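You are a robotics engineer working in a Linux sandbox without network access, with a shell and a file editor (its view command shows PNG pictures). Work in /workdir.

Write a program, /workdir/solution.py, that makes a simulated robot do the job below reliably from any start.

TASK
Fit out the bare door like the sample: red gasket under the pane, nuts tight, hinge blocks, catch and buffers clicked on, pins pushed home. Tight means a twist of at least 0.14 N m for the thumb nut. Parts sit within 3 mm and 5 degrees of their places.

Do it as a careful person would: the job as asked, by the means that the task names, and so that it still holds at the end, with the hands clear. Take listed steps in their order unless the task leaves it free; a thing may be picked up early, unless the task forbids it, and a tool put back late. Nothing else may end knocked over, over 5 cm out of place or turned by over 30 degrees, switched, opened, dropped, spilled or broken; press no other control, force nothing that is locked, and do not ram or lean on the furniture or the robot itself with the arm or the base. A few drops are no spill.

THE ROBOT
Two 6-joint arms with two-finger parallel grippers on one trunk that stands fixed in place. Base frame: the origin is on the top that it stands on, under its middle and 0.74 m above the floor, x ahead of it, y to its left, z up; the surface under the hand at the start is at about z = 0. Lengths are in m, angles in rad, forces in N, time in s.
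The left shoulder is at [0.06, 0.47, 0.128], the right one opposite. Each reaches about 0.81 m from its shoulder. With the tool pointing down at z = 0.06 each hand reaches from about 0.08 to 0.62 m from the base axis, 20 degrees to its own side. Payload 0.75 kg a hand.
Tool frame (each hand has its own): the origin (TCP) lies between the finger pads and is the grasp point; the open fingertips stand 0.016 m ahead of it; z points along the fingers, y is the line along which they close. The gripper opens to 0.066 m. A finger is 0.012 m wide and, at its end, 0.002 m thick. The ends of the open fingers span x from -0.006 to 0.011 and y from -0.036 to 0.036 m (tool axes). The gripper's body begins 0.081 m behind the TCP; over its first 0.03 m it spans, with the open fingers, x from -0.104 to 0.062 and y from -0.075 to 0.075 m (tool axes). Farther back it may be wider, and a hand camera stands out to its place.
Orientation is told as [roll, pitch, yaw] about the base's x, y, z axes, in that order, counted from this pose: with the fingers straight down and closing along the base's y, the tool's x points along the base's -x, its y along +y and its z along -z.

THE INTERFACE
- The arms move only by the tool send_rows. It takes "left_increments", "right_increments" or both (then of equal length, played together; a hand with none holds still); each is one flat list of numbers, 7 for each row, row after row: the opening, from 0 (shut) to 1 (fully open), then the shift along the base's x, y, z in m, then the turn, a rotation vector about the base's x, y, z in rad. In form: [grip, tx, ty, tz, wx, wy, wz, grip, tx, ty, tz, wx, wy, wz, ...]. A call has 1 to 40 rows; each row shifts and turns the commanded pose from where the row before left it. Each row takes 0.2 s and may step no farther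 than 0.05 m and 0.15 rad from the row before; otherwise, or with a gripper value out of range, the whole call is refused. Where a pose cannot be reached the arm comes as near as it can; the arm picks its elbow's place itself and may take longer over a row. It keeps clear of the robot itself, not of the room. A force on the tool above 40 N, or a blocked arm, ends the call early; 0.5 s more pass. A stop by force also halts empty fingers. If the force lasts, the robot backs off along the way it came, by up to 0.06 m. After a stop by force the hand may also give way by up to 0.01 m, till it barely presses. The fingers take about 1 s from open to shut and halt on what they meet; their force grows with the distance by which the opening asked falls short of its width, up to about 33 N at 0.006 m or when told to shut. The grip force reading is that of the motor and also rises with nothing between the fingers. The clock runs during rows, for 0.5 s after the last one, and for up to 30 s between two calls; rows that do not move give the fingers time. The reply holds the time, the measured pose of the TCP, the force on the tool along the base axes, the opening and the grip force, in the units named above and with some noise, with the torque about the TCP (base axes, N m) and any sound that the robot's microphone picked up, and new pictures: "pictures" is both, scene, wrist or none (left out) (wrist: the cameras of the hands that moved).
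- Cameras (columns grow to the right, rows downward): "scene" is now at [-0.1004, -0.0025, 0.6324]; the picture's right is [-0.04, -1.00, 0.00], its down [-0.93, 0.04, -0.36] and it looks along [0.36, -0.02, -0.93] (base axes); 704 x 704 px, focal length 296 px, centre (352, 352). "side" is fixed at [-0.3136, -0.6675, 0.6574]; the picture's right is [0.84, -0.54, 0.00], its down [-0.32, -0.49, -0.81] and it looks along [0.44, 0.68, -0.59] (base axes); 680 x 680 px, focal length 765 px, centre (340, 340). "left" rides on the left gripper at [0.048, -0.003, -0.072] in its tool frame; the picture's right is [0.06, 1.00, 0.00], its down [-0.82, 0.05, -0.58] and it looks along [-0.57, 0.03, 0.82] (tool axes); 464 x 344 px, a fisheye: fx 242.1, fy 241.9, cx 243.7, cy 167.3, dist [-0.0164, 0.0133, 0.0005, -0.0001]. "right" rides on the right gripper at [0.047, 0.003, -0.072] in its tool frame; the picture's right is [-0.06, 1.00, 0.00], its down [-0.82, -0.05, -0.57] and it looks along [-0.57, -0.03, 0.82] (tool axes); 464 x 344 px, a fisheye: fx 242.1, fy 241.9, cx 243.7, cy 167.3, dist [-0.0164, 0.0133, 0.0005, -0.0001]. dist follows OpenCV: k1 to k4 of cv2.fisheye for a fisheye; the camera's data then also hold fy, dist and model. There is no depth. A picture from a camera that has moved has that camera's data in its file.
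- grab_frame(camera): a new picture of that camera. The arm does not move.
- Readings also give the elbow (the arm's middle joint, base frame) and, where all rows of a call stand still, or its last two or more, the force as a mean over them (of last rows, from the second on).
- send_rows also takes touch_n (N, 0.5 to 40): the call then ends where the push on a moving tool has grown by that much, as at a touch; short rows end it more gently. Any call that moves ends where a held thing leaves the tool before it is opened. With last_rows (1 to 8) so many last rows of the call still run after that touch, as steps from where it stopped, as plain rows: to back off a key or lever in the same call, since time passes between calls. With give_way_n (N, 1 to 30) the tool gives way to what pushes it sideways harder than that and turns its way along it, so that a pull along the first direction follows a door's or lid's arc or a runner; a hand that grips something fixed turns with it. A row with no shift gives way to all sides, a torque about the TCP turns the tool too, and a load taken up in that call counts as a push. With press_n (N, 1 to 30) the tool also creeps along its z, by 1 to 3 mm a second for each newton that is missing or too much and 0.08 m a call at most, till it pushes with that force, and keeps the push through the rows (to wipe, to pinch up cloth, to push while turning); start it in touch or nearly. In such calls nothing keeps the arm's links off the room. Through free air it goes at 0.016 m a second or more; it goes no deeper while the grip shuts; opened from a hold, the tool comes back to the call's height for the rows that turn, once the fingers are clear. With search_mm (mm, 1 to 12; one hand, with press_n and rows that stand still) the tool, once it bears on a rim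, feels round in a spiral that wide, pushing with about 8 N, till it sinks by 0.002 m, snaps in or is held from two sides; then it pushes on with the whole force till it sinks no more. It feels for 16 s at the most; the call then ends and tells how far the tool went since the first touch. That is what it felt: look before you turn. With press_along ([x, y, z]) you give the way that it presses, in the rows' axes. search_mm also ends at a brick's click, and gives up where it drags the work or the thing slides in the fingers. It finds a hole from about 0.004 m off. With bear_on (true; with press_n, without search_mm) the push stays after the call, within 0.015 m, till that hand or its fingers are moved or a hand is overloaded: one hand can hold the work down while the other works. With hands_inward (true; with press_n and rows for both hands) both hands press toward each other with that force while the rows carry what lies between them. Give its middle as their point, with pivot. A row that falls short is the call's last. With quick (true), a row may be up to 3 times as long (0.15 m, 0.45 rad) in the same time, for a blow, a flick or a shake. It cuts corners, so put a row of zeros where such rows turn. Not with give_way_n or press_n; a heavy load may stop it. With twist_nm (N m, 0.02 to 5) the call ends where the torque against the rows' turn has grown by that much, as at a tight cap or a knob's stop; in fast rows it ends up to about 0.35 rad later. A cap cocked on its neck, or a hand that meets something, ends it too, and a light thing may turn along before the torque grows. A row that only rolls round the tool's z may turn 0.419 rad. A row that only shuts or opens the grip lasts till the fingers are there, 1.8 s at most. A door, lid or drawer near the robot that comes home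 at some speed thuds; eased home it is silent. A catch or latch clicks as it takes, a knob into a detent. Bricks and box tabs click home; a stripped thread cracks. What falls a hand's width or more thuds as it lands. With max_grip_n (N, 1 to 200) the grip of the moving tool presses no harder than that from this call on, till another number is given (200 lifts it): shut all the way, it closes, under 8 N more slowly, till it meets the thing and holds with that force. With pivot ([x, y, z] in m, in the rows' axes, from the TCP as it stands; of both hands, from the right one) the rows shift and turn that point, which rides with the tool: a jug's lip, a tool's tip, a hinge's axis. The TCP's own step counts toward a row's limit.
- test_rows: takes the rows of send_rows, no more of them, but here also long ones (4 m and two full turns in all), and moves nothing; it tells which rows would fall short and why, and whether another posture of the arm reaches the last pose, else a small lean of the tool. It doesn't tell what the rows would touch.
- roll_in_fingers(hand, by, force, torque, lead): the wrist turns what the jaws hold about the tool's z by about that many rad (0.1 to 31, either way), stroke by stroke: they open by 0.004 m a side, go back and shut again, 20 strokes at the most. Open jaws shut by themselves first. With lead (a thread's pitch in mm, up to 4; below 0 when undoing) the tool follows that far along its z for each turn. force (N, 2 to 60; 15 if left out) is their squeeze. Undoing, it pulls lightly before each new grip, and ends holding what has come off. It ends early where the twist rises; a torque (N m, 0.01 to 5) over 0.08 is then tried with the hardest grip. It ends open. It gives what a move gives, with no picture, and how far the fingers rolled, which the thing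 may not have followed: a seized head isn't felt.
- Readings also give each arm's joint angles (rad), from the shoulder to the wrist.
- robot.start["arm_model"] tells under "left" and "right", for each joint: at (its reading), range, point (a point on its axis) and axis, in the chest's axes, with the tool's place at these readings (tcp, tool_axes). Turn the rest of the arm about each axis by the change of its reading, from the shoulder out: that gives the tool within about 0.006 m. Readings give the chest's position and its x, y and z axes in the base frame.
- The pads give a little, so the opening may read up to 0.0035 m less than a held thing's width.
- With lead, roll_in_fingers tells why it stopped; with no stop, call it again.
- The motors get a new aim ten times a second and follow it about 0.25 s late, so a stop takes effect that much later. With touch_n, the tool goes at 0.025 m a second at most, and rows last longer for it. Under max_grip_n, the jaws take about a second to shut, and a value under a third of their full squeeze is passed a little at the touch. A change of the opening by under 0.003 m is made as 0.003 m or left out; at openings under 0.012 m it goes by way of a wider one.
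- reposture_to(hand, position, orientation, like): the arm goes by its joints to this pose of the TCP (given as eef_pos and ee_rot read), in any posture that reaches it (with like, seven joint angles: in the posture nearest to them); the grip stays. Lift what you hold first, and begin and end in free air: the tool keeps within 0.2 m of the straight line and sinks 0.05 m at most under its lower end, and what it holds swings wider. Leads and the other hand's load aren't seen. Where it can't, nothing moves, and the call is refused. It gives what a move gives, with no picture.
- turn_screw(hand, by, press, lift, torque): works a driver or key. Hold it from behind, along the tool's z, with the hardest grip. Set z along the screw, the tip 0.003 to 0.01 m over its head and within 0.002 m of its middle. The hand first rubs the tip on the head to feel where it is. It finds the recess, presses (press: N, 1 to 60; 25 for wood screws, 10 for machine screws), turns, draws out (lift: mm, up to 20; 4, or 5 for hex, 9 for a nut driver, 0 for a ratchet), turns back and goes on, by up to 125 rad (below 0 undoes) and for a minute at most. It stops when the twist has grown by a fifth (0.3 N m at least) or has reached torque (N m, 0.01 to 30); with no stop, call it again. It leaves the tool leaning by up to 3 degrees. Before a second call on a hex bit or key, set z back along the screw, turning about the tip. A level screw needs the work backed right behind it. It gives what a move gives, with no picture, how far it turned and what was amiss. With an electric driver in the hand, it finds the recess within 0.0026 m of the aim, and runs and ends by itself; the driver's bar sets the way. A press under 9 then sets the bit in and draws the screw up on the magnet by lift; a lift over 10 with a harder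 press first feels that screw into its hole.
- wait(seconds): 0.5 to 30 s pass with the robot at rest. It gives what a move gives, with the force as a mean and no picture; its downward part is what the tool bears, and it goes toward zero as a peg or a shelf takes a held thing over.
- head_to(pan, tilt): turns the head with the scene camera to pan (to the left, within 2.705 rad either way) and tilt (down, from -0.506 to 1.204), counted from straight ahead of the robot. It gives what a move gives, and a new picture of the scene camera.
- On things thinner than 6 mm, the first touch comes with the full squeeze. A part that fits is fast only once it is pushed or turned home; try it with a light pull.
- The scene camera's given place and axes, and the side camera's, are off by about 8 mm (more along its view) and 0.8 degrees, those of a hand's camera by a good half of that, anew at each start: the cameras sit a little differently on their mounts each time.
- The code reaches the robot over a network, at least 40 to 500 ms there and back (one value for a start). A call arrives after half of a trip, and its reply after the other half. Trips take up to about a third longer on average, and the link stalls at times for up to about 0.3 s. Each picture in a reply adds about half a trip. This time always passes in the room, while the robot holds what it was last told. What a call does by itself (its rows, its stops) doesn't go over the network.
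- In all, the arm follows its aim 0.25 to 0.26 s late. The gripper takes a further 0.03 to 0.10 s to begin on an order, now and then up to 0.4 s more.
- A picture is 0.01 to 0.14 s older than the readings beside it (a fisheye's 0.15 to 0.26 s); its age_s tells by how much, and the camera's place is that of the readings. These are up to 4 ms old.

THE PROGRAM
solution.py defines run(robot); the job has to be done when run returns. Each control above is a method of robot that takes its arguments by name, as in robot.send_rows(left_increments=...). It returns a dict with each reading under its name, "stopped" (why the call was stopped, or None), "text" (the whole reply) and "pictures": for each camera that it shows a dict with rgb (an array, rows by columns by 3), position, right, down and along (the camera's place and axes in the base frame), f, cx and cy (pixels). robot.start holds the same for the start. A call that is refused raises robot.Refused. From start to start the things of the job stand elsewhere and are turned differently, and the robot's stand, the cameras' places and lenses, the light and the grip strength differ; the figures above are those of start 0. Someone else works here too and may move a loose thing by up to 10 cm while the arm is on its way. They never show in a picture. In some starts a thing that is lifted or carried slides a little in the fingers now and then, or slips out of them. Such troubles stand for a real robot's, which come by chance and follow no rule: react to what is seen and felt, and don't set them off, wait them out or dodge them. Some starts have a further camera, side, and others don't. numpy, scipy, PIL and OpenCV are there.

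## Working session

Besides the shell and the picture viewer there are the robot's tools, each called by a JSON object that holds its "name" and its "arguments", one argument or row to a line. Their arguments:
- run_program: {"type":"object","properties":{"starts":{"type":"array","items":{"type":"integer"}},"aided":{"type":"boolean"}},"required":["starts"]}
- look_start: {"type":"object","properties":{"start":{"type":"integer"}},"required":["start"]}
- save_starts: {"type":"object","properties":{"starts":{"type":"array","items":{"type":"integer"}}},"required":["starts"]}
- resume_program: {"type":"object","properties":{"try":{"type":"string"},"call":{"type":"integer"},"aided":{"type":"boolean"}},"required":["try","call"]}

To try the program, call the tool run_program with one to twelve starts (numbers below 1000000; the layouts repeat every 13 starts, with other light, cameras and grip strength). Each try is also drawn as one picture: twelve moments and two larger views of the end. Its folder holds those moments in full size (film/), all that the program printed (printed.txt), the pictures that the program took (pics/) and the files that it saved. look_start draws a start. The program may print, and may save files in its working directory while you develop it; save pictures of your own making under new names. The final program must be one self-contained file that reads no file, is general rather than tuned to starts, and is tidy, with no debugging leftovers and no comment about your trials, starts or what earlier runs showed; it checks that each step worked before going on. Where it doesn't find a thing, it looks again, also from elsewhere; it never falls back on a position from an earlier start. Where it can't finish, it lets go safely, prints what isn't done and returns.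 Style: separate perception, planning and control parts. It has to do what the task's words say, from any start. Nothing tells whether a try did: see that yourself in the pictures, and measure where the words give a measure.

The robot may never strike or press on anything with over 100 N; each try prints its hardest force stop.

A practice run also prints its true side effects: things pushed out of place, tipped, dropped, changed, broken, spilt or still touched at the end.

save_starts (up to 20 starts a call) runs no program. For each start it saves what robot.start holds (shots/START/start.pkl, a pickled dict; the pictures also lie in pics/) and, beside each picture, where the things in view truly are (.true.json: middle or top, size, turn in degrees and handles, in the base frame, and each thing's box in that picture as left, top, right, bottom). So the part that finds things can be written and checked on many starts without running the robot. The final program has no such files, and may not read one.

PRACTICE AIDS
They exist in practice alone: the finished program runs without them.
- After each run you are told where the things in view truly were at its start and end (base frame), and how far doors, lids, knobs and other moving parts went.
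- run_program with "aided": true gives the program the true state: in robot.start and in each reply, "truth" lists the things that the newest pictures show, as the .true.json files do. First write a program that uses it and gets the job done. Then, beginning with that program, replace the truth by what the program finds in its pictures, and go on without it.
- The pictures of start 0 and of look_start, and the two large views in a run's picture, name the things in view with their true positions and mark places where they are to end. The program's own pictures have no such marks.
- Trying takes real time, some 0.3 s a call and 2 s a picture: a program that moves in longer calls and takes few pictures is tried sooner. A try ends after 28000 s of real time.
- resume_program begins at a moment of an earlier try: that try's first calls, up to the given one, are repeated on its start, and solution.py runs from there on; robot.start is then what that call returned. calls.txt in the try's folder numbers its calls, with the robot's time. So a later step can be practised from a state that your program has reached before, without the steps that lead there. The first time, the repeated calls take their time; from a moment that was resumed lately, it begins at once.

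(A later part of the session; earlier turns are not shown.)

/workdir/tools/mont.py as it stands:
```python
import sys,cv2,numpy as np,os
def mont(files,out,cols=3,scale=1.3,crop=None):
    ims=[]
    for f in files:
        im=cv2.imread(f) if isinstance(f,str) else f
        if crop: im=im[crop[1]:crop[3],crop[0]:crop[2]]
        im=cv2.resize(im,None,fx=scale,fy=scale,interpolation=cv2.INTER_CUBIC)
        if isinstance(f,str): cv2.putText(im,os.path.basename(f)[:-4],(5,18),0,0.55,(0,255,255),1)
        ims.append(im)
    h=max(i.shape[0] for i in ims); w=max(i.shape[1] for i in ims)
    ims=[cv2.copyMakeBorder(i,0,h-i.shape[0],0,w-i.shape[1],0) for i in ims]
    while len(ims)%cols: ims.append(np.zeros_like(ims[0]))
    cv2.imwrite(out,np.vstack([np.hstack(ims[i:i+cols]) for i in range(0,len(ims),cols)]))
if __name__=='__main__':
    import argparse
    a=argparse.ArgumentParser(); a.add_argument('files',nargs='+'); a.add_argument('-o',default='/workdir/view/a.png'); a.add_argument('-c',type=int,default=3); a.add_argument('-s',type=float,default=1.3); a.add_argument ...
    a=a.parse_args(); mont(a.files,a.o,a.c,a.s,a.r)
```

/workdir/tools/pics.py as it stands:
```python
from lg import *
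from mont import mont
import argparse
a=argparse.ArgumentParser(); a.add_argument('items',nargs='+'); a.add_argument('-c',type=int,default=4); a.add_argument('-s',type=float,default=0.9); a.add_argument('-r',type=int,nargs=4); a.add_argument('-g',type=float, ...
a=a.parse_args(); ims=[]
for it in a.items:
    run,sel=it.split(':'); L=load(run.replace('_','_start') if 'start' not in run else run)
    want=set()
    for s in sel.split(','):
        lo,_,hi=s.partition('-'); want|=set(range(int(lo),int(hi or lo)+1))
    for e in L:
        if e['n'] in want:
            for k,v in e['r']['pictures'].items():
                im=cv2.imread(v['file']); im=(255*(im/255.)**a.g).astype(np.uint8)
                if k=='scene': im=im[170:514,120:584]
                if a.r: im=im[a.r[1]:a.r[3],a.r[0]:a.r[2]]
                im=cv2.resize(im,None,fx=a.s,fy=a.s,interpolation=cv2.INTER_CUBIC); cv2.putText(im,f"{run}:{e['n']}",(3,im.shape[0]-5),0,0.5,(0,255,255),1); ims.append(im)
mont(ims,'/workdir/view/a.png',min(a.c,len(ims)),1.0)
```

```bash
cd /workdir; ls runs/007_start0; cat runs/007_start0/notes.txt | tail -60; tail -30 runs/007_start0/printed.txt
```

```text
calls.txt
film
film.png
log.pkl
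notes.txt
pics
printed.txt
solution.py
[2 4s] radius 0.3244169190497321 [ 1.0  0.1  2.1  0.0  0.9  1.0]
[3 5s] off [ 0.0  9.2  0.0  0.0  0.0  0.0] dq [-0.1  9.7  2.8  1.5 -3.4 -1.1] F [ 0.1 -0.7  1.6] T [-0.1  0.4  0.4] tau [-0.1 -0.4 -0.1 -0.1  0.1 -0.0] dp [-0.9 -1.0 -3.8]
[4 6s] off [  0.0  18.5   0.0   0.0   0.0   0.0] dq [ 0.5 20.8  2.5  0.4 -3.8  0.0] F [ 0.1 -0.6  1.4] T [-0.9  0.5  0.3] tau [-0.1 -0.3 -0.0 -0.1  0.2 -0.0] dp [-1.4 -1.7 -7.3]
[5 8s] off [  0.0  27.7   0.0   0.0   0.0   0.0] dq [ 3.1 30.6  3.5 -4.4 -5.3  5.6] F [-0.1 -0.9  1.2] T [ 0.1 -0.1 -0.3] tau [-0.2 -0.3  0.0 -0.0  0.2  0.0] dp [ -2.1  -2.6 -10.7]
[6 9s] off [  0.0  37.0   0.0   0.0   0.0   0.0] dq [ 3.0 38.3  3.6 -4.7 -3.7  5.6] F [-0.9 -1.4  1.2] T [ 0.4 -1.0  0.4] tau [ 0.0 -0.3  0.3 -0.1  0.3 -0.0] dp [ -2.7  -3.6 -13.2]
[7 10s] off [  0.0  46.2   0.0   0.0   0.0   0.0] dq [ 3.3 48.3  3.8 -5.0 -4.3  5.9] F [-0.1 -1.1  1.3] T [ 0.1  0.1  0.6] tau [-0.1 -0.3  0.1 -0.1  0.2 -0.1] dp [ -3.3  -4.4 -16.4]
[8 12s] off [  0.0  55.5   0.0   0.0   0.0   0.0] dq [ 3.7 57.2  4.0 -6.0 -3.3  6.7] F [-0.6 -1.5  1.2] T [ 0.4 -0.5  0.7] tau [-0.0 -0.3  0.3 -0.1  0.3 -0.1] dp [ -4.0  -5.5 -19.3]
[9 13s] off [  0.0  64.7   0.0   0.0   0.0   0.0] dq [ 3.8 59.7  4.0 -4.5 -3.9  5.8] F [-0.7 -2.3  5.9] T [ 0.9 -0.2  0.2] tau [-0.2 -1.7 -0.4 -0.1  0.4 -0.0] dp [ -4.3  -5.5 -20.1]
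[10 14s] off [  0.0  74.0   0.0   0.0   0.0   0.0] dq [ 6.5 63.9 -1.3 -9.6  4.0 15.5] F [-1.7 -4.3 12.5] T [ 0.4 -0.1  0.6] tau [-0.2 -3.5 -0.9 -0.2  1.0 -0.1] dp [ -4.3  -5.4 -20.2]
[10 14s] contact
[11 16s] off [  0.0  15.0   0.0   0.0   0.0   0.0] dq [-0.9  0.6 -0.8  1.9  1.3 -4.2] F [-3.2 -6.4 22.4] T [-0.3 -0.6 -0.7] tau [-0.4 -6.3 -1.9 -0.2  1.7  0.1] dp [ 0.0 -0.0  0.0]
[12 17s] off [  0.0  15.0  20.0   0.0   0.0   0.0] dq [-0.9  0.8 -0.7  1.9  1.0 -4.2] F [  1.1   0.2  27.7] T [-0.9  0.6  0.0] tau [-0.3 -8.8 -6.0 -0.1  0.3 -0.0] dp [ 0.0  0.0 -0.1]
[13 18s] off [  0.0  15.0  40.0   0.0   0.0   0.0] dq [ -0.5  -5.6   8.2   1.6 -12.3  -5.3] F [  3.8   4.6  30.7] T [ 0.2 -0.7  0.0] tau [ -0.2 -10.5  -8.9  -0.1  -0.9   0.0] dp [-0.2 -0.1 -0.1]
[14 20s] off [  0.0  30.0  40.0   0.0   0.0   0.0] dq [ -0.5  -5.6   8.2   1.7 -12.3  -4.3] F [  1.8   1.8  34.7] T [ 1.3 -1.2  0.0] tau [ -0.2 -11.5  -8.5  -0.1  -0.3   0.0] dp [-0.2 -0.1 -0.1]
[15 21s]   > send_rows STOP:stopped in row 4 (right hand): the force on the tool passed its limit at 43 N (the readings are from after the stop); the commanded pose is now the measured one stopped in row 4 (right hand): the force on the tool passed its limit at 43 N (the readings are from after the stop); the commanded pose is now the measured one
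[15 21s] off [  0.0  30.0  60.0   0.0   0.0   0.0] dq [-7.6 -7.6  8.9  4.8 -9.4 -7.5] F [  5.2   5.8  40.5] T [-0.6 -0.2 -0.2] tau [ -0.4 -13.7 -11.6  -0.2  -1.0   0.0] dp [ 0.9 -1.6  0.4]
[16 23s] off [  0.0  30.0  60.0   0.0  25.0   0.0] dq [-6.0 -8.1 11.1  6.0 11.1 -9.4] F [-0.7 -1.0 -0.2] T [ 0.6 -0.4  0.3] tau [ 0.0  0.1  0.5 -0.0  0.2 -0.0] dp [-2.4 -5.3  0.4]
[17 24s] off [  0.0  30.0  60.0   0.0 -25.0   0.0] dq [ -3.5  -7.8  10.0   2.3 -23.6  -4.4] F [-2.6 -3.8  4.2] T [-1.0  1.3 -0.1] tau [-0.0 -0.7  1.1  0.0  1.1  0.0] dp [ 1.5  0.9  0.1]
[18 26s] off [  0.0  30.0  60.0   0.0   0.0   0.0] dq [-3.1 -7.8  8.9  4.7 -7.0 -5.0] F [-1.0 -2.6  0.4] T [-0.3  0.3  0.0] tau [-0.2  0.2  1.0 -0.1  0.6 -0.0] dp [-0.5 -1.2  0.5]
[19 27s] off [  0.0  30.0  60.0  25.0   0.0   0.0] dq [-3.6 -7.5  9.3 23.7 -9.4 -4.8] F [-1.2 -2.4  0.6] T [ 0.3 -0.6  0.8] tau [-0.0  0.0  0.9 -0.1  0.5 -0.1] dp [-2.7  0.6  0.3]
[20 29s] off [  0.0  30.0  60.0 -25.0   0.0   0.0] dq [ -2.9  -8.1   8.9 -18.6  -9.7  -7.4] F [-1.6 -1.9  1.0] T [ 0.9 -0.4 -0.8] tau [-0.0 -0.2  0.7  0.1  0.4  0.1] dp [ 2.8 -2.7  0.6]
[21 30s] off [  0.0  30.0  60.0   0.0   0.0   0.0] dq [ -2.1  -7.9   8.5  -0.3 -10.0  -5.6] F [-0.8 -1.9  0.8] T [ 0.0 -0.8  0.4] tau [-0.1 -0.1  0.6 -0.1  0.4 -0.0] dp [ 0.3 -0.8  0.6]
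[22 32s] off [ 20.0  30.0  60.0   0.0   0.0   0.0] dq [ 12.8  -7.2   8.2   1.9 -12.9  -6.1] F [-0.2 -1.1  1.0] T [-0.7  0.2  0.3] tau [-0.1 -0.1  0.3 -0.1  0.3 -0.0] dp [-3.6  2.5  0.4]
[23 33s] off [-20.0  30.0  60.0   0.0   0.0   0.0] dq [-13.9  -7.4   8.7   2.7 -17.7  -5.2] F [ 0.2  0.9  0.4] T [-0.6 -0.3  0.5] tau [ 0.2 -0.2 -0.4 -0.0 -0.1 -0.0] dp [ 3.8 -1.5  0.3]
[24 34s] off [  0.0  30.0  60.0   0.0   0.0   0.0] dq [ -6.5  -8.1   9.1   1.9 -12.9  -6.4] F [-0.2 -1.7  0.1] T [ 1.1  0.1  0.3] tau [-0.2  0.1  0.5 -0.1  0.2 -0.0] dp [ 1.4 -1.1  0.5]
[25 36s] off [  0.0  30.0  60.0   0.0   0.0  60.0] dq [ -2.1  -7.6   8.4  -4.8 -11.9  58.4] F [ 1.0  0.6  0.2] T [-0.3  0.7 -0.2] tau [-0.2 -0.1 -0.4 -0.0 -0.1  0.0] dp [ 1.1 -0.9  0.5]
[26 38s] off [  0.0  30.0  60.0   0.0   0.0   0.0] dq [ -1.6  -6.2   7.2   4.7 -11.9   1.6] F [-0.9 -0.7  0.3] T [-0.1 -0.2  0.1] tau [ 0.1  0.0  0.4  0.0  0.2 -0.0] dp [-0.1  0.3  0.3]
[27 39s] off [  0.0  30.0  30.0   0.0   0.0   0.0] dq [ -2.2  -4.1 -16.8   1.2 -11.9  -2.3] F [-1.8 -3.1  0.3] T [-0.6  0.8  0.6] tau [-0.0  0.4  1.4 -0.0  0.8 -0.1] dp [ 5.7  7.6  4.8]
[28 40s] off [  0.0  15.0  15.0   0.0   0.0   0.0] dq [ -1.9  -5.5 -30.9   9.1 -18.7  -7.8] F [-0.8 -0.8 -1.4] T [-0.6  0.0 -0.6] tau [ 0.0  0.6  0.8  0.0  0.3  0.1] dp [  8.5  14.2   8.4]
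[29 42s] off [ 0.0  0.0  0.0  0.0  0.0  0.0] dq [ -2.8  -6.8 -52.6   5.9 -17.5  -6.7] F [ 0.2  0.3 -3.2] T [ 0.1  0.0 -0.2] tau [-0.0  1.1  0.6  0.0 -0.1  0.0] dp [ 13.8  20.7  13.9]
[30 43s] off [  0.0 -20.0   0.0   0.0   0.0   0.0] dq [ -1.5 -24.4 -53.2   2.5 -19.0  -3.4] F [ 0.1  0.6 -2.7] T [ 0.0 -0.5  0.1] tau [ 0.1  0.8  0.4 -0.0 -0.1 -0.0] dp [ 15.1  22.5  20.1]
[31 45s] off [  0.0 -40.0   0.0   0.0   0.0   0.0] dq [ -1.0 -40.7 -54.2  -0.7 -19.9  -0.4] F [ 0.5  0.3 -3.6] T [ 0.2 -0.7  0.6] tau [-0.0  1.1  0.6 -0.1 -0.1 -0.1] dp [ 16.5  24.0  26.0]
[32 46s] off [ 0.0  0.0  0.0  0.0  0.0  0.0] dq [ -1.1 -26.7 -54.8  -0.1 -21.2  -3.6] F [-1.5 -2.1  0.9] T [-0.1 -0.2  0.4] tau [ 0.1 -0.1  0.7 -0.0  0.5 -0.0] dp [ 16.0  23.4  21.3]
[32 46s] press_n
[33 49s] off [ 0.0  0.0  0.0  0.0  0.0  0.0] dq [ -1.0  23.4 -37.8  -0.8 -96.8  -2.9] F [-2.1 -4.2 15.0] T [-1.5  2.7  1.0] tau [-0.1 -4.4 -1.4 -0.0  1.1 -0.1] dp [ 17.9  26.2   0.4]
[34 51s] off [ 0.0  0.0  0.0  0.0  0.0  0.0] dq [ -1.0  23.4 -37.8  -0.8 -96.8  -2.9] F [-2.3 -5.4 17.5] T [-1.7  1.9  1.0] tau [-0.3 -5.2 -1.6 -0.2  1.2 -0.1] dp [ 17.9  26.2   0.4]
[35 53s] off [ 0.0  0.0  0.0  0.0  0.0  0.0] dq [ -1.6  22.2 -37.7  -0.3 -83.5  -2.6] F [ 0.3 -0.5  2.6] T [-0.4  0.3  0.4] tau [-0.1 -0.8 -0.4 -0.1  0.1 -0.0] dp [ 16.6  24.0   0.7]
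[36 54s] off [ 0.0  0.0  0.0  0.0  0.0  0.0] dq [ -1.3  22.3 -37.4  -0.3 -83.9  -2.4] F [ 0.3  0.2  0.8] T [-0.6  0.4  0.3] tau [-0.0 -0.2 -0.2 -0.0  0.0 -0.0] dp [ 16.5  24.0   0.6]
[37 56s] off [  0.0 -40.0   0.0   0.0   0.0   0.0] dq [ -2.6   1.0 -38.7   6.1 -90.4  -5.5] F [ 2.2  3.5 -2.0] T [-0.5  0.3  0.1] tau [ 0.0  0.3 -1.1  0.0 -0.7 -0.0] dp [ 18.4  27.7   8.4]
[38 57s] off [ 0.0  0.0  0.0  0.0  0.0  0.0] dq [ -1.4  16.3 -37.9   1.0 -86.3  -0.4] F [ 0.1 -0.9  1.6] T [ 0.4 -0.5  0.5] tau [-0.1 -0.5 -0.2 -0.1  0.1 -0.1] dp [ 17.1  25.2   2.8]
[38 57s] press_n give way
[39 60s] off [ 0.0  0.0  0.0  0.0  0.0  0.0] dq [ -5.7  19.7 -32.6  11.3 -98.6 -14.6] F [-3.0 -4.8 19.4] T [-2.3  2.2  0.9] tau [ 0.0 -5.8 -2.0 -0.0  1.3 -0.1] dp [ 17.1  25.2   0.5]
[40 63s] off [ 0.0  0.0  0.0  0.0  0.0  0.0] dq [ -6.6  21.7 -35.1  12.0 -70.1 -15.6] F [-0.3 -0.7  4.9] T [-1.0 -0.2  0.2] tau [-0.0 -1.5 -0.7 -0.1  0.2 -0.0] dp [ 14.5  21.0   0.2]
[41 64s] off [  0.0 -40.0   0.0   0.0   0.0   0.0] dq [ -6.0   2.7 -33.3  13.5 -79.8 -18.3] F [ 2.0  2.9 -2.0] T [-0.3  0.8  0.1] tau [-0.0  0.4 -0.9  0.0 -0.6 -0.0] dp [ 16.0  24.0   6.4]
[42 66s] off [ 0.0  0.0  0.0  0.0  0.0  0.0] dq [ -7.4  17.9 -30.9  18.1 -80.7 -20.6] F [-0.5  0.2  1.5] T [-0.7 -0.1 -0.2] tau [ 0.2 -0.5 -0.2  0.1  0.1  0.0] dp [ 14.5  22.1   0.6]
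[42 66s] bear_on
[43 68s] off [ 0.0  0.0  0.0  0.0  0.0  0.0] dq [ -7.4  16.8 -27.8  19.6 -88.0 -19.6] F [-3.8 -5.1 21.0] T [-2.7  1.0 -0.4] tau [ 0.1 -6.2 -2.1  0.0  1.4  0.0] dp [ 14.5  22.5   0.3]
[44 70s] off [ 0.0  0.0  0.0  0.0  0.0  0.0] dq [ -7.4  16.8 -27.8  19.6 -88.0 -19.6] F [-3.9 -5.2 21.9] T [-2.4  1.1 -0.3] tau [ 0.1 -6.6 -2.3  0.1  1.4  0.0] dp [ 14.5  22.5   0.3]
[45 71s] off [  0.0 -40.0   0.0   0.0   0.0   0.0] dq [  -6.6   12.2  -21.1   16.2 -111.2  -21.1] F [ 1.1  2.1  0.9] T [-0.5  0.8 -0.3] tau [ 0.1 -0.5 -1.0  0.1 -0.4  0.0] dp [ 16.1  24.4   0.5]
[46 73s] off [  0.0 -80.0   0.0   0.0   0.0   0.0] dq [  -6.7  -16.4  -21.3   18.5 -110.1  -23.4] F [ 1.7  3.3 -1.9] T [-0.7  0.5 -0.2] tau [ 0.1  0.4 -0.9  0.1 -0.6  0.0] dp [ 17.5  27.0  10.5]
[47 74s] off [   0.0 -120.0    0.0    0.0    0.0    0.0] dq [  -6.2  -56.7  -20.4   16.7 -115.8  -21.7] F [ 2.1  3.9 -1.5] T [-0.6  0.0 -0.2] tau [ 0.1  0.2 -1.2  0.0 -0.8  0.0] dp [ 20.2  30.8  24.6]
```

```bash
cd /workdir; sed -n 60,140p exp/e2.py; grep -n -i "nut\|roll" runs/006_start[012]/notes.txt | cut -c1-420 | head -40
```

```text
def leave(rig,arm,width):
    arm.grip(width+0.008); v=arm.look(raised(arm.pose,0.012),hover(arm.pose,0.10),step=0.012); C=rig.calibration
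    b=C.door; C.doubt(C.DOOR,0.002,0.015); f=C.learn_door(v,arm.side,arm.joints,(16,8,4,3)); rig.robot.note('  after: door',fs(f),gap(b,C.door)*1e3)
def lay(rig,arm,kind,held,seat,entry):
    goal=over(rig,arm,kind,held,seat,0.038-seat[2,3])
    if goal is None: return
    pt=held[:3,3]; e=raised(goal,entry)
    arm.move(raised(e,0.005),step=0.008); arm.aim(e,pt,0.003); say(arm,goal,pt,'aimed')
    arm.dip(raised(e,-0.003),pt); say(arm,goal,pt,'dipped')
    for h in np.arange(entry-0.007,-0.0041,-0.005):
        arm.move(raised(goal,h),step=0.004); say(arm,goal,pt,'down')
    arm.view()
    leave(rig,arm,GRIP[kind][3]); rig.calibration.window_open=False
def click(rig,arm,kind,held,seat,search=False):
    goal=over(rig,arm,kind,held,seat,0.02)
    if goal is None: return
    pt=held[:3,3]; e=raised(goal,0.009)
    arm.move(raised(e,0.005),step=0.008); arm.aim(e,pt,0.003); say(arm,goal,pt,'aimed')
    arm.dip(raised(e,-0.003),pt); say(arm,goal,pt,'dipped')
    arm.dip(raised(goal,-0.002),pt); say(arm,goal,pt,'dipped')
    for n in (6,12,20,30):
        if search: r=arm.send([np.zeros(6)]*2,press_n=n+3 if n<30 else n,search_mm=3)
        else: r=arm.send([np.zeros(6)]*10,press_n=n)
        say(arm,goal,pt,'press %d'%n)
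        if 'click' in r['text']: break
    arm.view(); leave(rig,arm,GRIP[kind][3])
def screw(rig,arm,held,seat,lead):
    goal=over(rig,arm,NUT,held,seat,0.02)
    if goal is None: return
    pt=held[:3,3]; e=raised(goal,0.012)
    arm.move(raised(e,0.005),step=0.008); arm.aim(e,pt,0.003); say(arm,goal,pt,'aimed')
    for k in range(2): arm.dip(raised(e,-0.003-0.004*k),pt); say(arm,goal,pt,'dipped')
    arm.view()
    for k in range(5):
        r=rig.call('roll_in_fingers',hand=arm.side,by=12.6,lead=lead,torque=0.2,force=20); say(arm,goal,pt,'rolled'); arm.view()
        if 'twist' in r['text'] and 'rose' in r['text'] or r['stopped']: break
    leave(rig,arm,0.024)
def pin(rig,arm,held):
    C=rig.calibration; seat=flat(0.086-PIN_TIP-0.003,0.052,0.020)
    goal=over(rig,arm,PIN,held,seat,0.02,turns=(0,))
    if goal is None: return
    pt=apply(held,[PIN_TIP,0,0.006]); along=C.door[:3,0]
    arm.move(raised(goal,0.005),step=0.008); arm.aim(goal,pt,0.003); arm.dip(goal,pt); say(arm,goal,pt,'aimed'); arm.view()
    for k in range(1,6):
        g=frame(along*0.005*k)@goal; arm.move(g,step=0.003); say(arm,g,pt,'in %d'%(5*k))
    arm.view(); arm.grip(0.014); arm.look(raised(arm.pose,0.012),hover(arm.pose,0.08),step=0.012)
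    leave(rig,arm,0.02)
def run(robot):
    spy,rig=startup(robot); note=spy.note; C=rig.calibration; R,L=rig.arms['right'],rig.arms['left']
    T={k:sorted([truth_pose(t) for t in robot.start['truth'] if t['name']==n],key=lambda p:-p[0,3]) for n,k in NAMES.items()}
    def attempt(f):
        try: f()
        except Exception: note(traceback.format_exc())
    def left():
        for kind,rough,seat,entry,force in ((GASKET,T[GASKET][0],flat(0,0,0.002),0.010,8),(PANE,T[PANE][0],flat(0,0,0.006),0.006,200),
                                      (BAR,T[BAR][0],flat(0,0.031,0.012),0.020,200),(BAR,T[BAR][1],flat(0,-0.031,0.012),0.020,200)):
            held=pick(rig,L,kind,rough,force=force)
            if held is not None: lay(rig,L,kind,held,seat,entry)
        L.move(hover(L.pose,0.15),park_pose('left'))
    def right():
        for kind,seat in ((BLOCK,flat(0.098,0.052,0.002)),(BUFFER,flat(0.104,0,0.002)),(CATCH,flat(0,-0.057,0.002))):
            held=pick(rig,R,kind,T[kind][0])
            if held is not None: click(rig,R,kind,held,seat,search=START%2==1)
        held=pick(rig,R,PIN,T[PIN][-1])
        if held is not None: pin(rig,R,held)
    def nut():
        held=pick(rig,R,NUT,T[NUT][0])
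        if held is not None: screw(rig,R,held,flat(0.036,-0.031,0.020),(0.8,1.5,3)[START%3])
    if START in (0,1,2): attempt(left); attempt(nut)
    else: attempt(right)
    spy.grab_frame(camera='scene')
runs/006_start0/notes.txt:194:[150 251s] thumb nut look1 sur 0 share 1.00 [ 8  8  8  8  8  8  8  8]
runs/006_start0/notes.txt:196:[152 254s] thumb nut look2 sur 0 share 1.00 [ 8  9  8  8  9  8  8  8] [ 0.4  0.2  0.0  0.0  0.0  0.0]
runs/006_start0/notes.txt:251:[182 346s]   > roll_in_fingers STOP:the grip shut on nothing stops so far: 1, the hardest at 40 N | fingers rolled: 4.363 | strokes: 4 | stopped: the grip shut on nothing
runs/006_start0/notes.txt:252:[182 346s]   rolled     miss [  -1.0   -3.9   -0.9   -8.1   13.1 1217.9] F [ 0.2 -0.3  0.6] w 0.0
runs/006_start1/notes.txt:127:[138 259s] thumb nut look1 sur 0 share 1.00 [ 8  9  8  9  8  8  8  8]
runs/006_start1/notes.txt:128:[142 264s] thumb nut look2 sur 1 share 1.00 [ 8  8  9  8  8  9  8  8] [-0.4 -0.1  0.0  0.0  0.0  0.0]
runs/006_start2/notes.txt:45:[55 127s] thumb nut look1 sur 0 share 1.00 [ 9  8  8  9  8  8  8  8]
runs/006_start2/notes.txt:46:[57 130s] thumb nut look2 sur 1 share 1.00 [  8   7   8   8   9   8   8  10] [-0.6 -0.3  0.0  0.0  0.0 -0.0]
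runs/006_start2/notes.txt:70:[80 190s]   > roll_in_fingers STOP:the grip shut on nothing fingers rolled: 2.443 | strokes: 2 | stopped: the grip shut on nothing
runs/006_start2/notes.txt:71:[80 190s]   rolled     miss [  -1.0    0.5   -2.1   13.8   -5.7 -681.5] F [-0.4 -0.5  1.0] w 0.0
```

```bash
cd /workdir; sed -n 190,260p runs/006_start0/notes.txt | cut -c1-250; sed -n 44,75p runs/006_start2/notes.txt | cut -c1-250; cat runs/006_start2/printed.txt | tail -20
```

```text
[144 240s]   > send_rows  stops so far: 1, the hardest at 40 N
[144 240s]   after: door sur 1 share 0.64 [  0   0  54  35] [-0.1  0.1  0.0  0.0  0.0  2.5]
[145 246s]   > send_rows  stops so far: 1, the hardest at 40 N
[150 251s]   > send_rows  stops so far: 1, the hardest at 40 N
[150 251s] thumb nut look1 sur 0 share 1.00 [ 8  8  8  8  8  8  8  8]
[152 254s]   > send_rows  stops so far: 1, the hardest at 40 N
[152 254s] thumb nut look2 sur 0 share 1.00 [ 8  9  8  8  9  8  8  8] [ 0.4  0.2  0.0  0.0  0.0  0.0]
[153 255s]   > send_rows  stops so far: 1, the hardest at 40 N
[153 255s]      aim [  0.0  22.9   0.0  -2.1 -12.3   5.9] [ 11.2   3.1] 6.1
[154 256s]   > send_rows  stops so far: 1, the hardest at 40 N
[154 256s]      aim [  0.0  18.4   0.0   4.3   0.4 -14.6] [10.7 -2.7] 4.9
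[155 257s]   > send_rows  stops so far: 1, the hardest at 40 N
[155 257s]      aim [ 0.0 18.4  0.0 -5.8  0.8  8.6] [10.0 -2.8] 4.9
[156 258s]   > send_rows  stops so far: 1, the hardest at 40 N
[156 258s]      aim [ 0.0 18.4  0.0  6.6 -0.5 -3.2] [ 8.8 -2.7] 4.9
[157 259s]   > send_rows  stops so far: 1, the hardest at 40 N
[157 259s]      aim [ 0.0 17.7  0.0 -3.7  0.1 -2.9] [ 9.4 -3.2] 4.7
[158 260s]   > send_rows  stops so far: 1, the hardest at 40 N
[158 260s]      aim [ 0.0 17.7  0.0 -3.8 -0.3 -2.9] [ 9.0 -3.2] 4.7
[159 260s]   > send_rows  stops so far: 1, the hardest at 40 N
[159 260s]      aim [ 0.0 18.4  0.0  8.7 -1.7 -8.7] [ 9.2 -2.6] 4.9
[160 261s]   > send_rows  stops so far: 1, the hardest at 40 N
[160 261s]      aim [ 0.0 17.0  0.0 -3.6 -1.0  6.9] [ 8.9 -2.3] 4.5
[161 262s]   > send_rows  stops so far: 1, the hardest at 40 N
[161 262s]      aim [ 0.0 16.3  0.0 -3.1 -1.1  6.6] [ 8.8 -3.4] 4.4
[162 263s]   > send_rows  stops so far: 1, the hardest at 40 N
[163 264s]   > send_rows  stops so far: 1, the hardest at 40 N
[163 264s]   grasp miss [-0.8 -1.2 -1.1 -1.4 -1.9  4.8]
[164 265s]   > send_rows  stops so far: 1, the hardest at 40 N
[164 265s]   width 18.6 force 32.7 miss [-0.8 -0.7 -0.9  2.2 -1.1  7.8]
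[165 267s]   > send_rows  stops so far: 1, the hardest at 40 N
[165 267s]   held [ 1.1  0.1  0.9 -0.8 -2.3 -7.8] NONE  w 18.3
[167 270s]   > send_rows  stops so far: 1, the hardest at 40 N
[167 270s]   door sur 0 share 0.62 [  0   0  55  62] [ 0.0 -0.3 -0.1 -0.2 -1.7  0.2]
[168 271s]   > send_rows  stops so far: 1, the hardest at 40 N
[168 271s]   door sur 0 share 0.62 [  0   0  56  47] [-0.0  0.0 -0.2 -0.3 -0.4 -0.3]
[168 271s]   held NONE 
[169 272s]   > send_rows  stops so far: 1, the hardest at 40 N
[169 272s]      aim [ 0.0 11.7  0.0  1.7 -4.6  0.8] [ 6.2 -6.8] 4.9
[170 273s]   > send_rows  stops so far: 1, the hardest at 40 N
[170 273s]      aim [ 0.0  6.2  0.0  0.9 -3.6 -1.0] [-1.1 -2.4] 2.6
[171 274s]   > send_rows  stops so far: 1, the hardest at 40 N
[171 274s]      aim [ 0.0  5.0  0.0 -4.1 -5.8  2.4] [-2.5  3.6] 2.1
[172 275s]   > send_rows  stops so far: 1, the hardest at 40 N
[172 275s]      aim [ 0.0  5.1  0.0 -4.5  4.4  2.4] [-1.7  4.3] 2.1
[173 276s]   > send_rows  stops so far: 1, the hardest at 40 N
[173 276s]      aim [ 0.0  4.3  0.0 -0.3 -4.0  2.5] [-3.8  3.5] 1.8
[174 277s]   > send_rows  stops so far: 1, the hardest at 40 N
[174 277s]      aim [ 0.0  4.0  0.0 -1.0  4.4  2.6] [-6.3  6.3] 1.7
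[175 278s]   > send_rows  stops so far: 1, the hardest at 40 N
[175 278s]      aim [ 0.0  2.2  0.0  3.8 -0.8  2.3] [-8.9  6.3] 0.9
[176 279s]   > send_rows  stops so far: 1, the hardest at 40 N
[176 279s]      aim [ 0.0  2.8  0.0 -1.5 -3.4  1.0] [-7.5  7.3] 1.2
[177 279s]   > send_rows  stops so far: 1, the hardest at 40 N
[177 279s]      aim [ 0.0  3.1  0.0 -1.5 -3.5  1.0] [-7.3  7.3] 1.3
[178 280s]   > send_rows  stops so far: 1, the hardest at 40 N
[178 280s]   aimed      miss [ -0.2  -1.4 -13.1 -16.3   8.9  -2.1] F [ 0.4  1.8 -0.1] w 18.3
[179 281s]   > send_rows  stops so far: 1, the hardest at 40 N
[179 281s]   dipped     miss [-0.3 -0.1 -9.2 -4.6  6.3 -4.1] F [ 0.1 -2.2  1.2] w 18.3
[180 282s]   > send_rows  stops so far: 1, the hardest at 40 N
[180 282s]   dipped     miss [-0.6 -0.6 -6.6 -3.4  8.0 -3.9] F [ 0.3 -0.5  1.4] w 18.3
[182 346s]   > roll_in_fingers STOP:the grip shut on nothing stops so far: 1, the hardest at 40 N | fingers rolled: 4.363 | strokes: 4 | stopped: the grip shut on nothing
[182 346s]   rolled     miss [  -1.0   -3.9   -0.9   -8.1   13.1 1217.9] F [ 0.2 -0.3  0.6] w 0.0
[184 347s]   > send_rows  stops so far: 1, the hardest at 40 N
[185 350s]   > send_rows  stops so far: 1, the hardest at 40 N
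[185 350s]   after: door sur 1 share 0.43 [  0   0  48  37] [ 0.1  0.0  0.0  0.0  0.0  1.7]
[49 118s] NOT SPOTTED glazing bar
[55 127s] thumb nut look1 sur 0 share 1.00 [ 9  8  8  9  8  8  8  8]
[57 130s] thumb nut look2 sur 1 share 1.00 [  8   7   8   8   9   8   8  10] [-0.6 -0.3  0.0  0.0  0.0 -0.0]
[58 131s]      aim [  0.0  29.5   0.0  -1.4 -10.4  -4.9] [ 14.1   4.4] 7.4
[59 132s]      aim [ 0.0 14.8  0.0  0.0 -4.0 -5.1] [ 5.8 -3.7] 3.7
[60 133s]      aim [ 0.0 10.8  0.0 -0.4 -0.7  3.8] [-2.7 -4.4] 2.7
[61 134s]   grasp miss [-0.3 -0.7 -1.2 -7.2 -4.2 -4.6]
[62 135s]   width 18.9 force 24.3 miss [-0.2 -0.3 -0.4 -4.2 -5.5 -4.6]
[63 137s]   held [ 0.3 -0.1  0.4  6.9 -0.8  4.6] sur 1 share 1.00 [  3   0   7   9   0   1   8  10] [-0.5  0.1 -0.3 -4.9 -0.9 -0.0] w 18.9
[65 139s]   door NONE [ 0.0  0.0  0.0  0.0  0.0  0.0]
[65 139s]   door again NONE [ 0.0  0.0  0.0  0.0  0.0  0.0]
[66 141s]   door NONE [ 0.0  0.0  0.0  0.0  0.0  0.0]
[66 141s]   door again NONE [ 0.0  0.0  0.0  0.0  0.0  0.0]
[66 141s]   held sur 0 share 0.95 [  4   0   6   8   0   1   8  10] [-0.0 -0.1  0.1 -1.9 -3.9 -0.0]
[67 142s]      aim [ 0.0  9.2  0.0  0.2 -1.7 -6.8] [ 8.0 -1.3] 4.2
[68 143s]      aim [ 0.0 10.5  0.0 -0.4  6.6  4.9] [13.6 -2.5] 4.8
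[69 144s]      aim [ 0.0  6.9  0.0 -3.7 -3.2 -0.8] [-0.0  1.8] 3.2
[70 144s]      aim [ 0.0  7.4  0.0 -2.4 -4.5 -3.4] [-1.7  0.0] 3.4
[71 145s]      aim [ 0.0  7.7  0.0 -1.2 -4.1 -3.7] [-2.4  1.5] 3.5
[72 146s]      aim [ 0.0  7.6  0.0  6.8  7.6 -3.7] [-1.9  1.2] 3.5
[73 147s]      aim [ 0.0  8.0  0.0 -2.8  1.5 -6.5] [-2.4  0.4] 3.7
[74 148s]      aim [ 0.0  7.9  0.0 -2.4 -4.1  7.8] [-1.2  1.2] 3.6
[75 148s]      aim [ 0.0  8.0  0.0  0.1 -3.3 -0.1] [-2.7  1.5] 3.6
[76 149s]   aimed      miss [ -0.1  -0.1 -15.7  -7.2   3.7   3.9] F [ 0.5  1.6 -1.1] w 18.9
[77 150s]   dipped     miss [-0.6  0.1 -7.8  0.7  4.4  3.2] F [ 0.0  0.4  1.6] w 18.9
[78 151s]   dipped     miss [-0.3  0.6 -4.7  7.2  1.7  3.2] F [-0.4 -0.8  1.0] w 18.9
[80 190s]   > roll_in_fingers STOP:the grip shut on nothing fingers rolled: 2.443 | strokes: 2 | stopped: the grip shut on nothing
[80 190s]   rolled     miss [  -1.0    0.5   -2.1   13.8   -5.7 -681.5] F [-0.4 -0.5  1.0] w 0.0
[83 194s]   after: door NONE [ 0.0  0.0  0.0  0.0  0.0  0.0]
```

```bash
cd /workdir; grep -n "pin\|in [0-9]\|held\|aimed" runs/006_start4/notes.txt | tail -22 | cut -c1-200; grep -n "pin\|in [0-9]\|held\|aimed" runs/006_start5/notes.txt | tail -22 | cut -c1-200
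```

```text
29:[33 91s]   held [-0.2  0.6 -2.0 -3.5  7.4  4.9] sur 1 share 0.96 [ 38   0  25   0  42   0  25] [-0.2  0.2 -0.0 -0.1 -4.5 16.1] w 17.6
32:[36 94s]   held sur 0 share 0.63 [ 39   0   6   0  14   0  25] [-0.2 -0.2  0.1  1.4 -0.2  0.2]
39:[42 99s]   aimed      miss [ -0.1  -0.9 -11.4  -6.4  -2.6   4.2] F [-0.3 -2.6  0.6] w 17.6
59:[67 132s]   held [-2.3  2.1 -3.7 -5.1 -7.3  2.1] sur 1 share 1.10 [ 4  0  8  8  2  3  5  4] [-0.3  0.2  0.5 -0.6 -9.6  0.0] w 12.8
62:[70 135s]   held sur 0 share 0.78 [ 4  0  7  2  0  3  4  5] [-0.2 -0.2  0.3  4.6 -4.0 -0.0]
70:[77 141s]   aimed      miss [ -0.3  -0.4 -10.8  -7.1   0.8   1.8] F [ 1.4 -1.1  0.7] w 12.8
90:[99 173s]   held [ -1.0   0.4  -0.1 -10.6 -11.2  -2.8] NONE  w 35.0
93:[102 178s]   held sur 1 share 0.40 [  0   9   0   0   0  37   0   0] [-0.7 -0.0 -0.4  1.1  1.6  2.5]
103:[112 185s]   aimed      miss [ -0.1  -1.7 -15.9  -5.7   0.6  -2.1] F [-0.2  6.1 -1.8] w 35.0
114:[122 205s] NOT SPOTTED pin
24:[27 83s]   held [-2.5 -0.4 -3.6  9.3 -7.9  1.6] sur 1 share 0.93 [ 31   0  25   0  36   0  23] [-0.4  0.3  0.8 -0.3 -4.7  7.4] w 17.4
27:[30 87s]   held sur 11 share 0.55 [ 44   0   4   0   7   0  23] [  1.9  -0.2   1.6  -9.5 -37.0 -12.3]
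30:[32 89s]   aimed      miss [ -0.2  -0.7 -11.5  -8.5   4.8  -1.3] F [ 0.0  1.2  1.4] w 16.9
51:[55 178s]   held [ -1.1   0.3  -1.3  -3.8 -12.3   4.3] sur 0 share 0.97 [ 5  0  7  8  4  2  4  5] [-0.2  0.3  0.3  1.4 -1.4 -0.0] w 12.6
54:[58 182s]   held sur 0 share 0.78 [ 5  0  7  1  4  2  4  5] [-0.1 -0.0  0.3  0.7 -1.4 -0.0]
64:[68 190s]   aimed      miss [  0.1  -2.8 -15.1 -21.6  -9.1  -1.3] F [ 0.7  1.9 -2.0] w 12.6
67:[71 199s]   > send_rows STOP:stopped in row 2 (right hand): it sank and bears again, or is held from two sides; the commanded pose is now the measured one the right tool went since the first touch:
78:[81 260s] pin look1 sur 1 share 0.90 [ 17   0   2   0  17   0   7   0  52   0  13   0  51]
79:[83 264s] pin look2 sur 8 share 0.89 [ 15   0   0   0  12   4   6   4  49   1  12   2  49] [ 0.2 -0.2  0.0  0.0  0.0  1.4]
84:[88 271s]   held [ 0.1  0.9 -1.3 -0.7 -1.1 -1.2] sur 6 share 1.00 [  0   0   0   0   0   0   6   1  29   2  12   1  30] [-0.6  0.0  1.9 -0.1 27.9  2.3] w 4.7
87:[91 279s]   held NONE 
97:[102 288s]   aimed      miss [-0.2 -0.6 -1.4 -1.6  8.6 -0.9] F [-0.9  0.0 -0.1] w 4.7
98:[104 290s]   in 5       miss [-1.6 -3.0 -1.9 -9.7  9.0 -2.7] F [ 1.9  7.4 -2.2] w 4.7
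99:[105 291s]   in 10      miss [ -0.2  -4.0  -3.3 -16.7   3.2  -2.8] F [ 1.9  9.8  0.6] w 4.6
100:[106 292s]   in 15      miss [ 0.9 -1.9 -1.5 -4.7 -3.9  4.1] F [ 1.7  8.2 -0.2] w 4.6
101:[107 294s]   in 20      miss [ 0.8  0.2  0.9  1.7 -2.8  2.3] F [ 1.2 10.4 -0.3] w 4.8
102:[108 294s]   in 25      miss [-0.1  1.8  0.8  5.1  4.8 -4.4] F [ 2.2  8.9 -0.7] w 4.8
```

```bash
cd /workdir; ./py tools/pics.py 006_5:81-110 -s 1.0 -c 3
```

```text
(no output)
```

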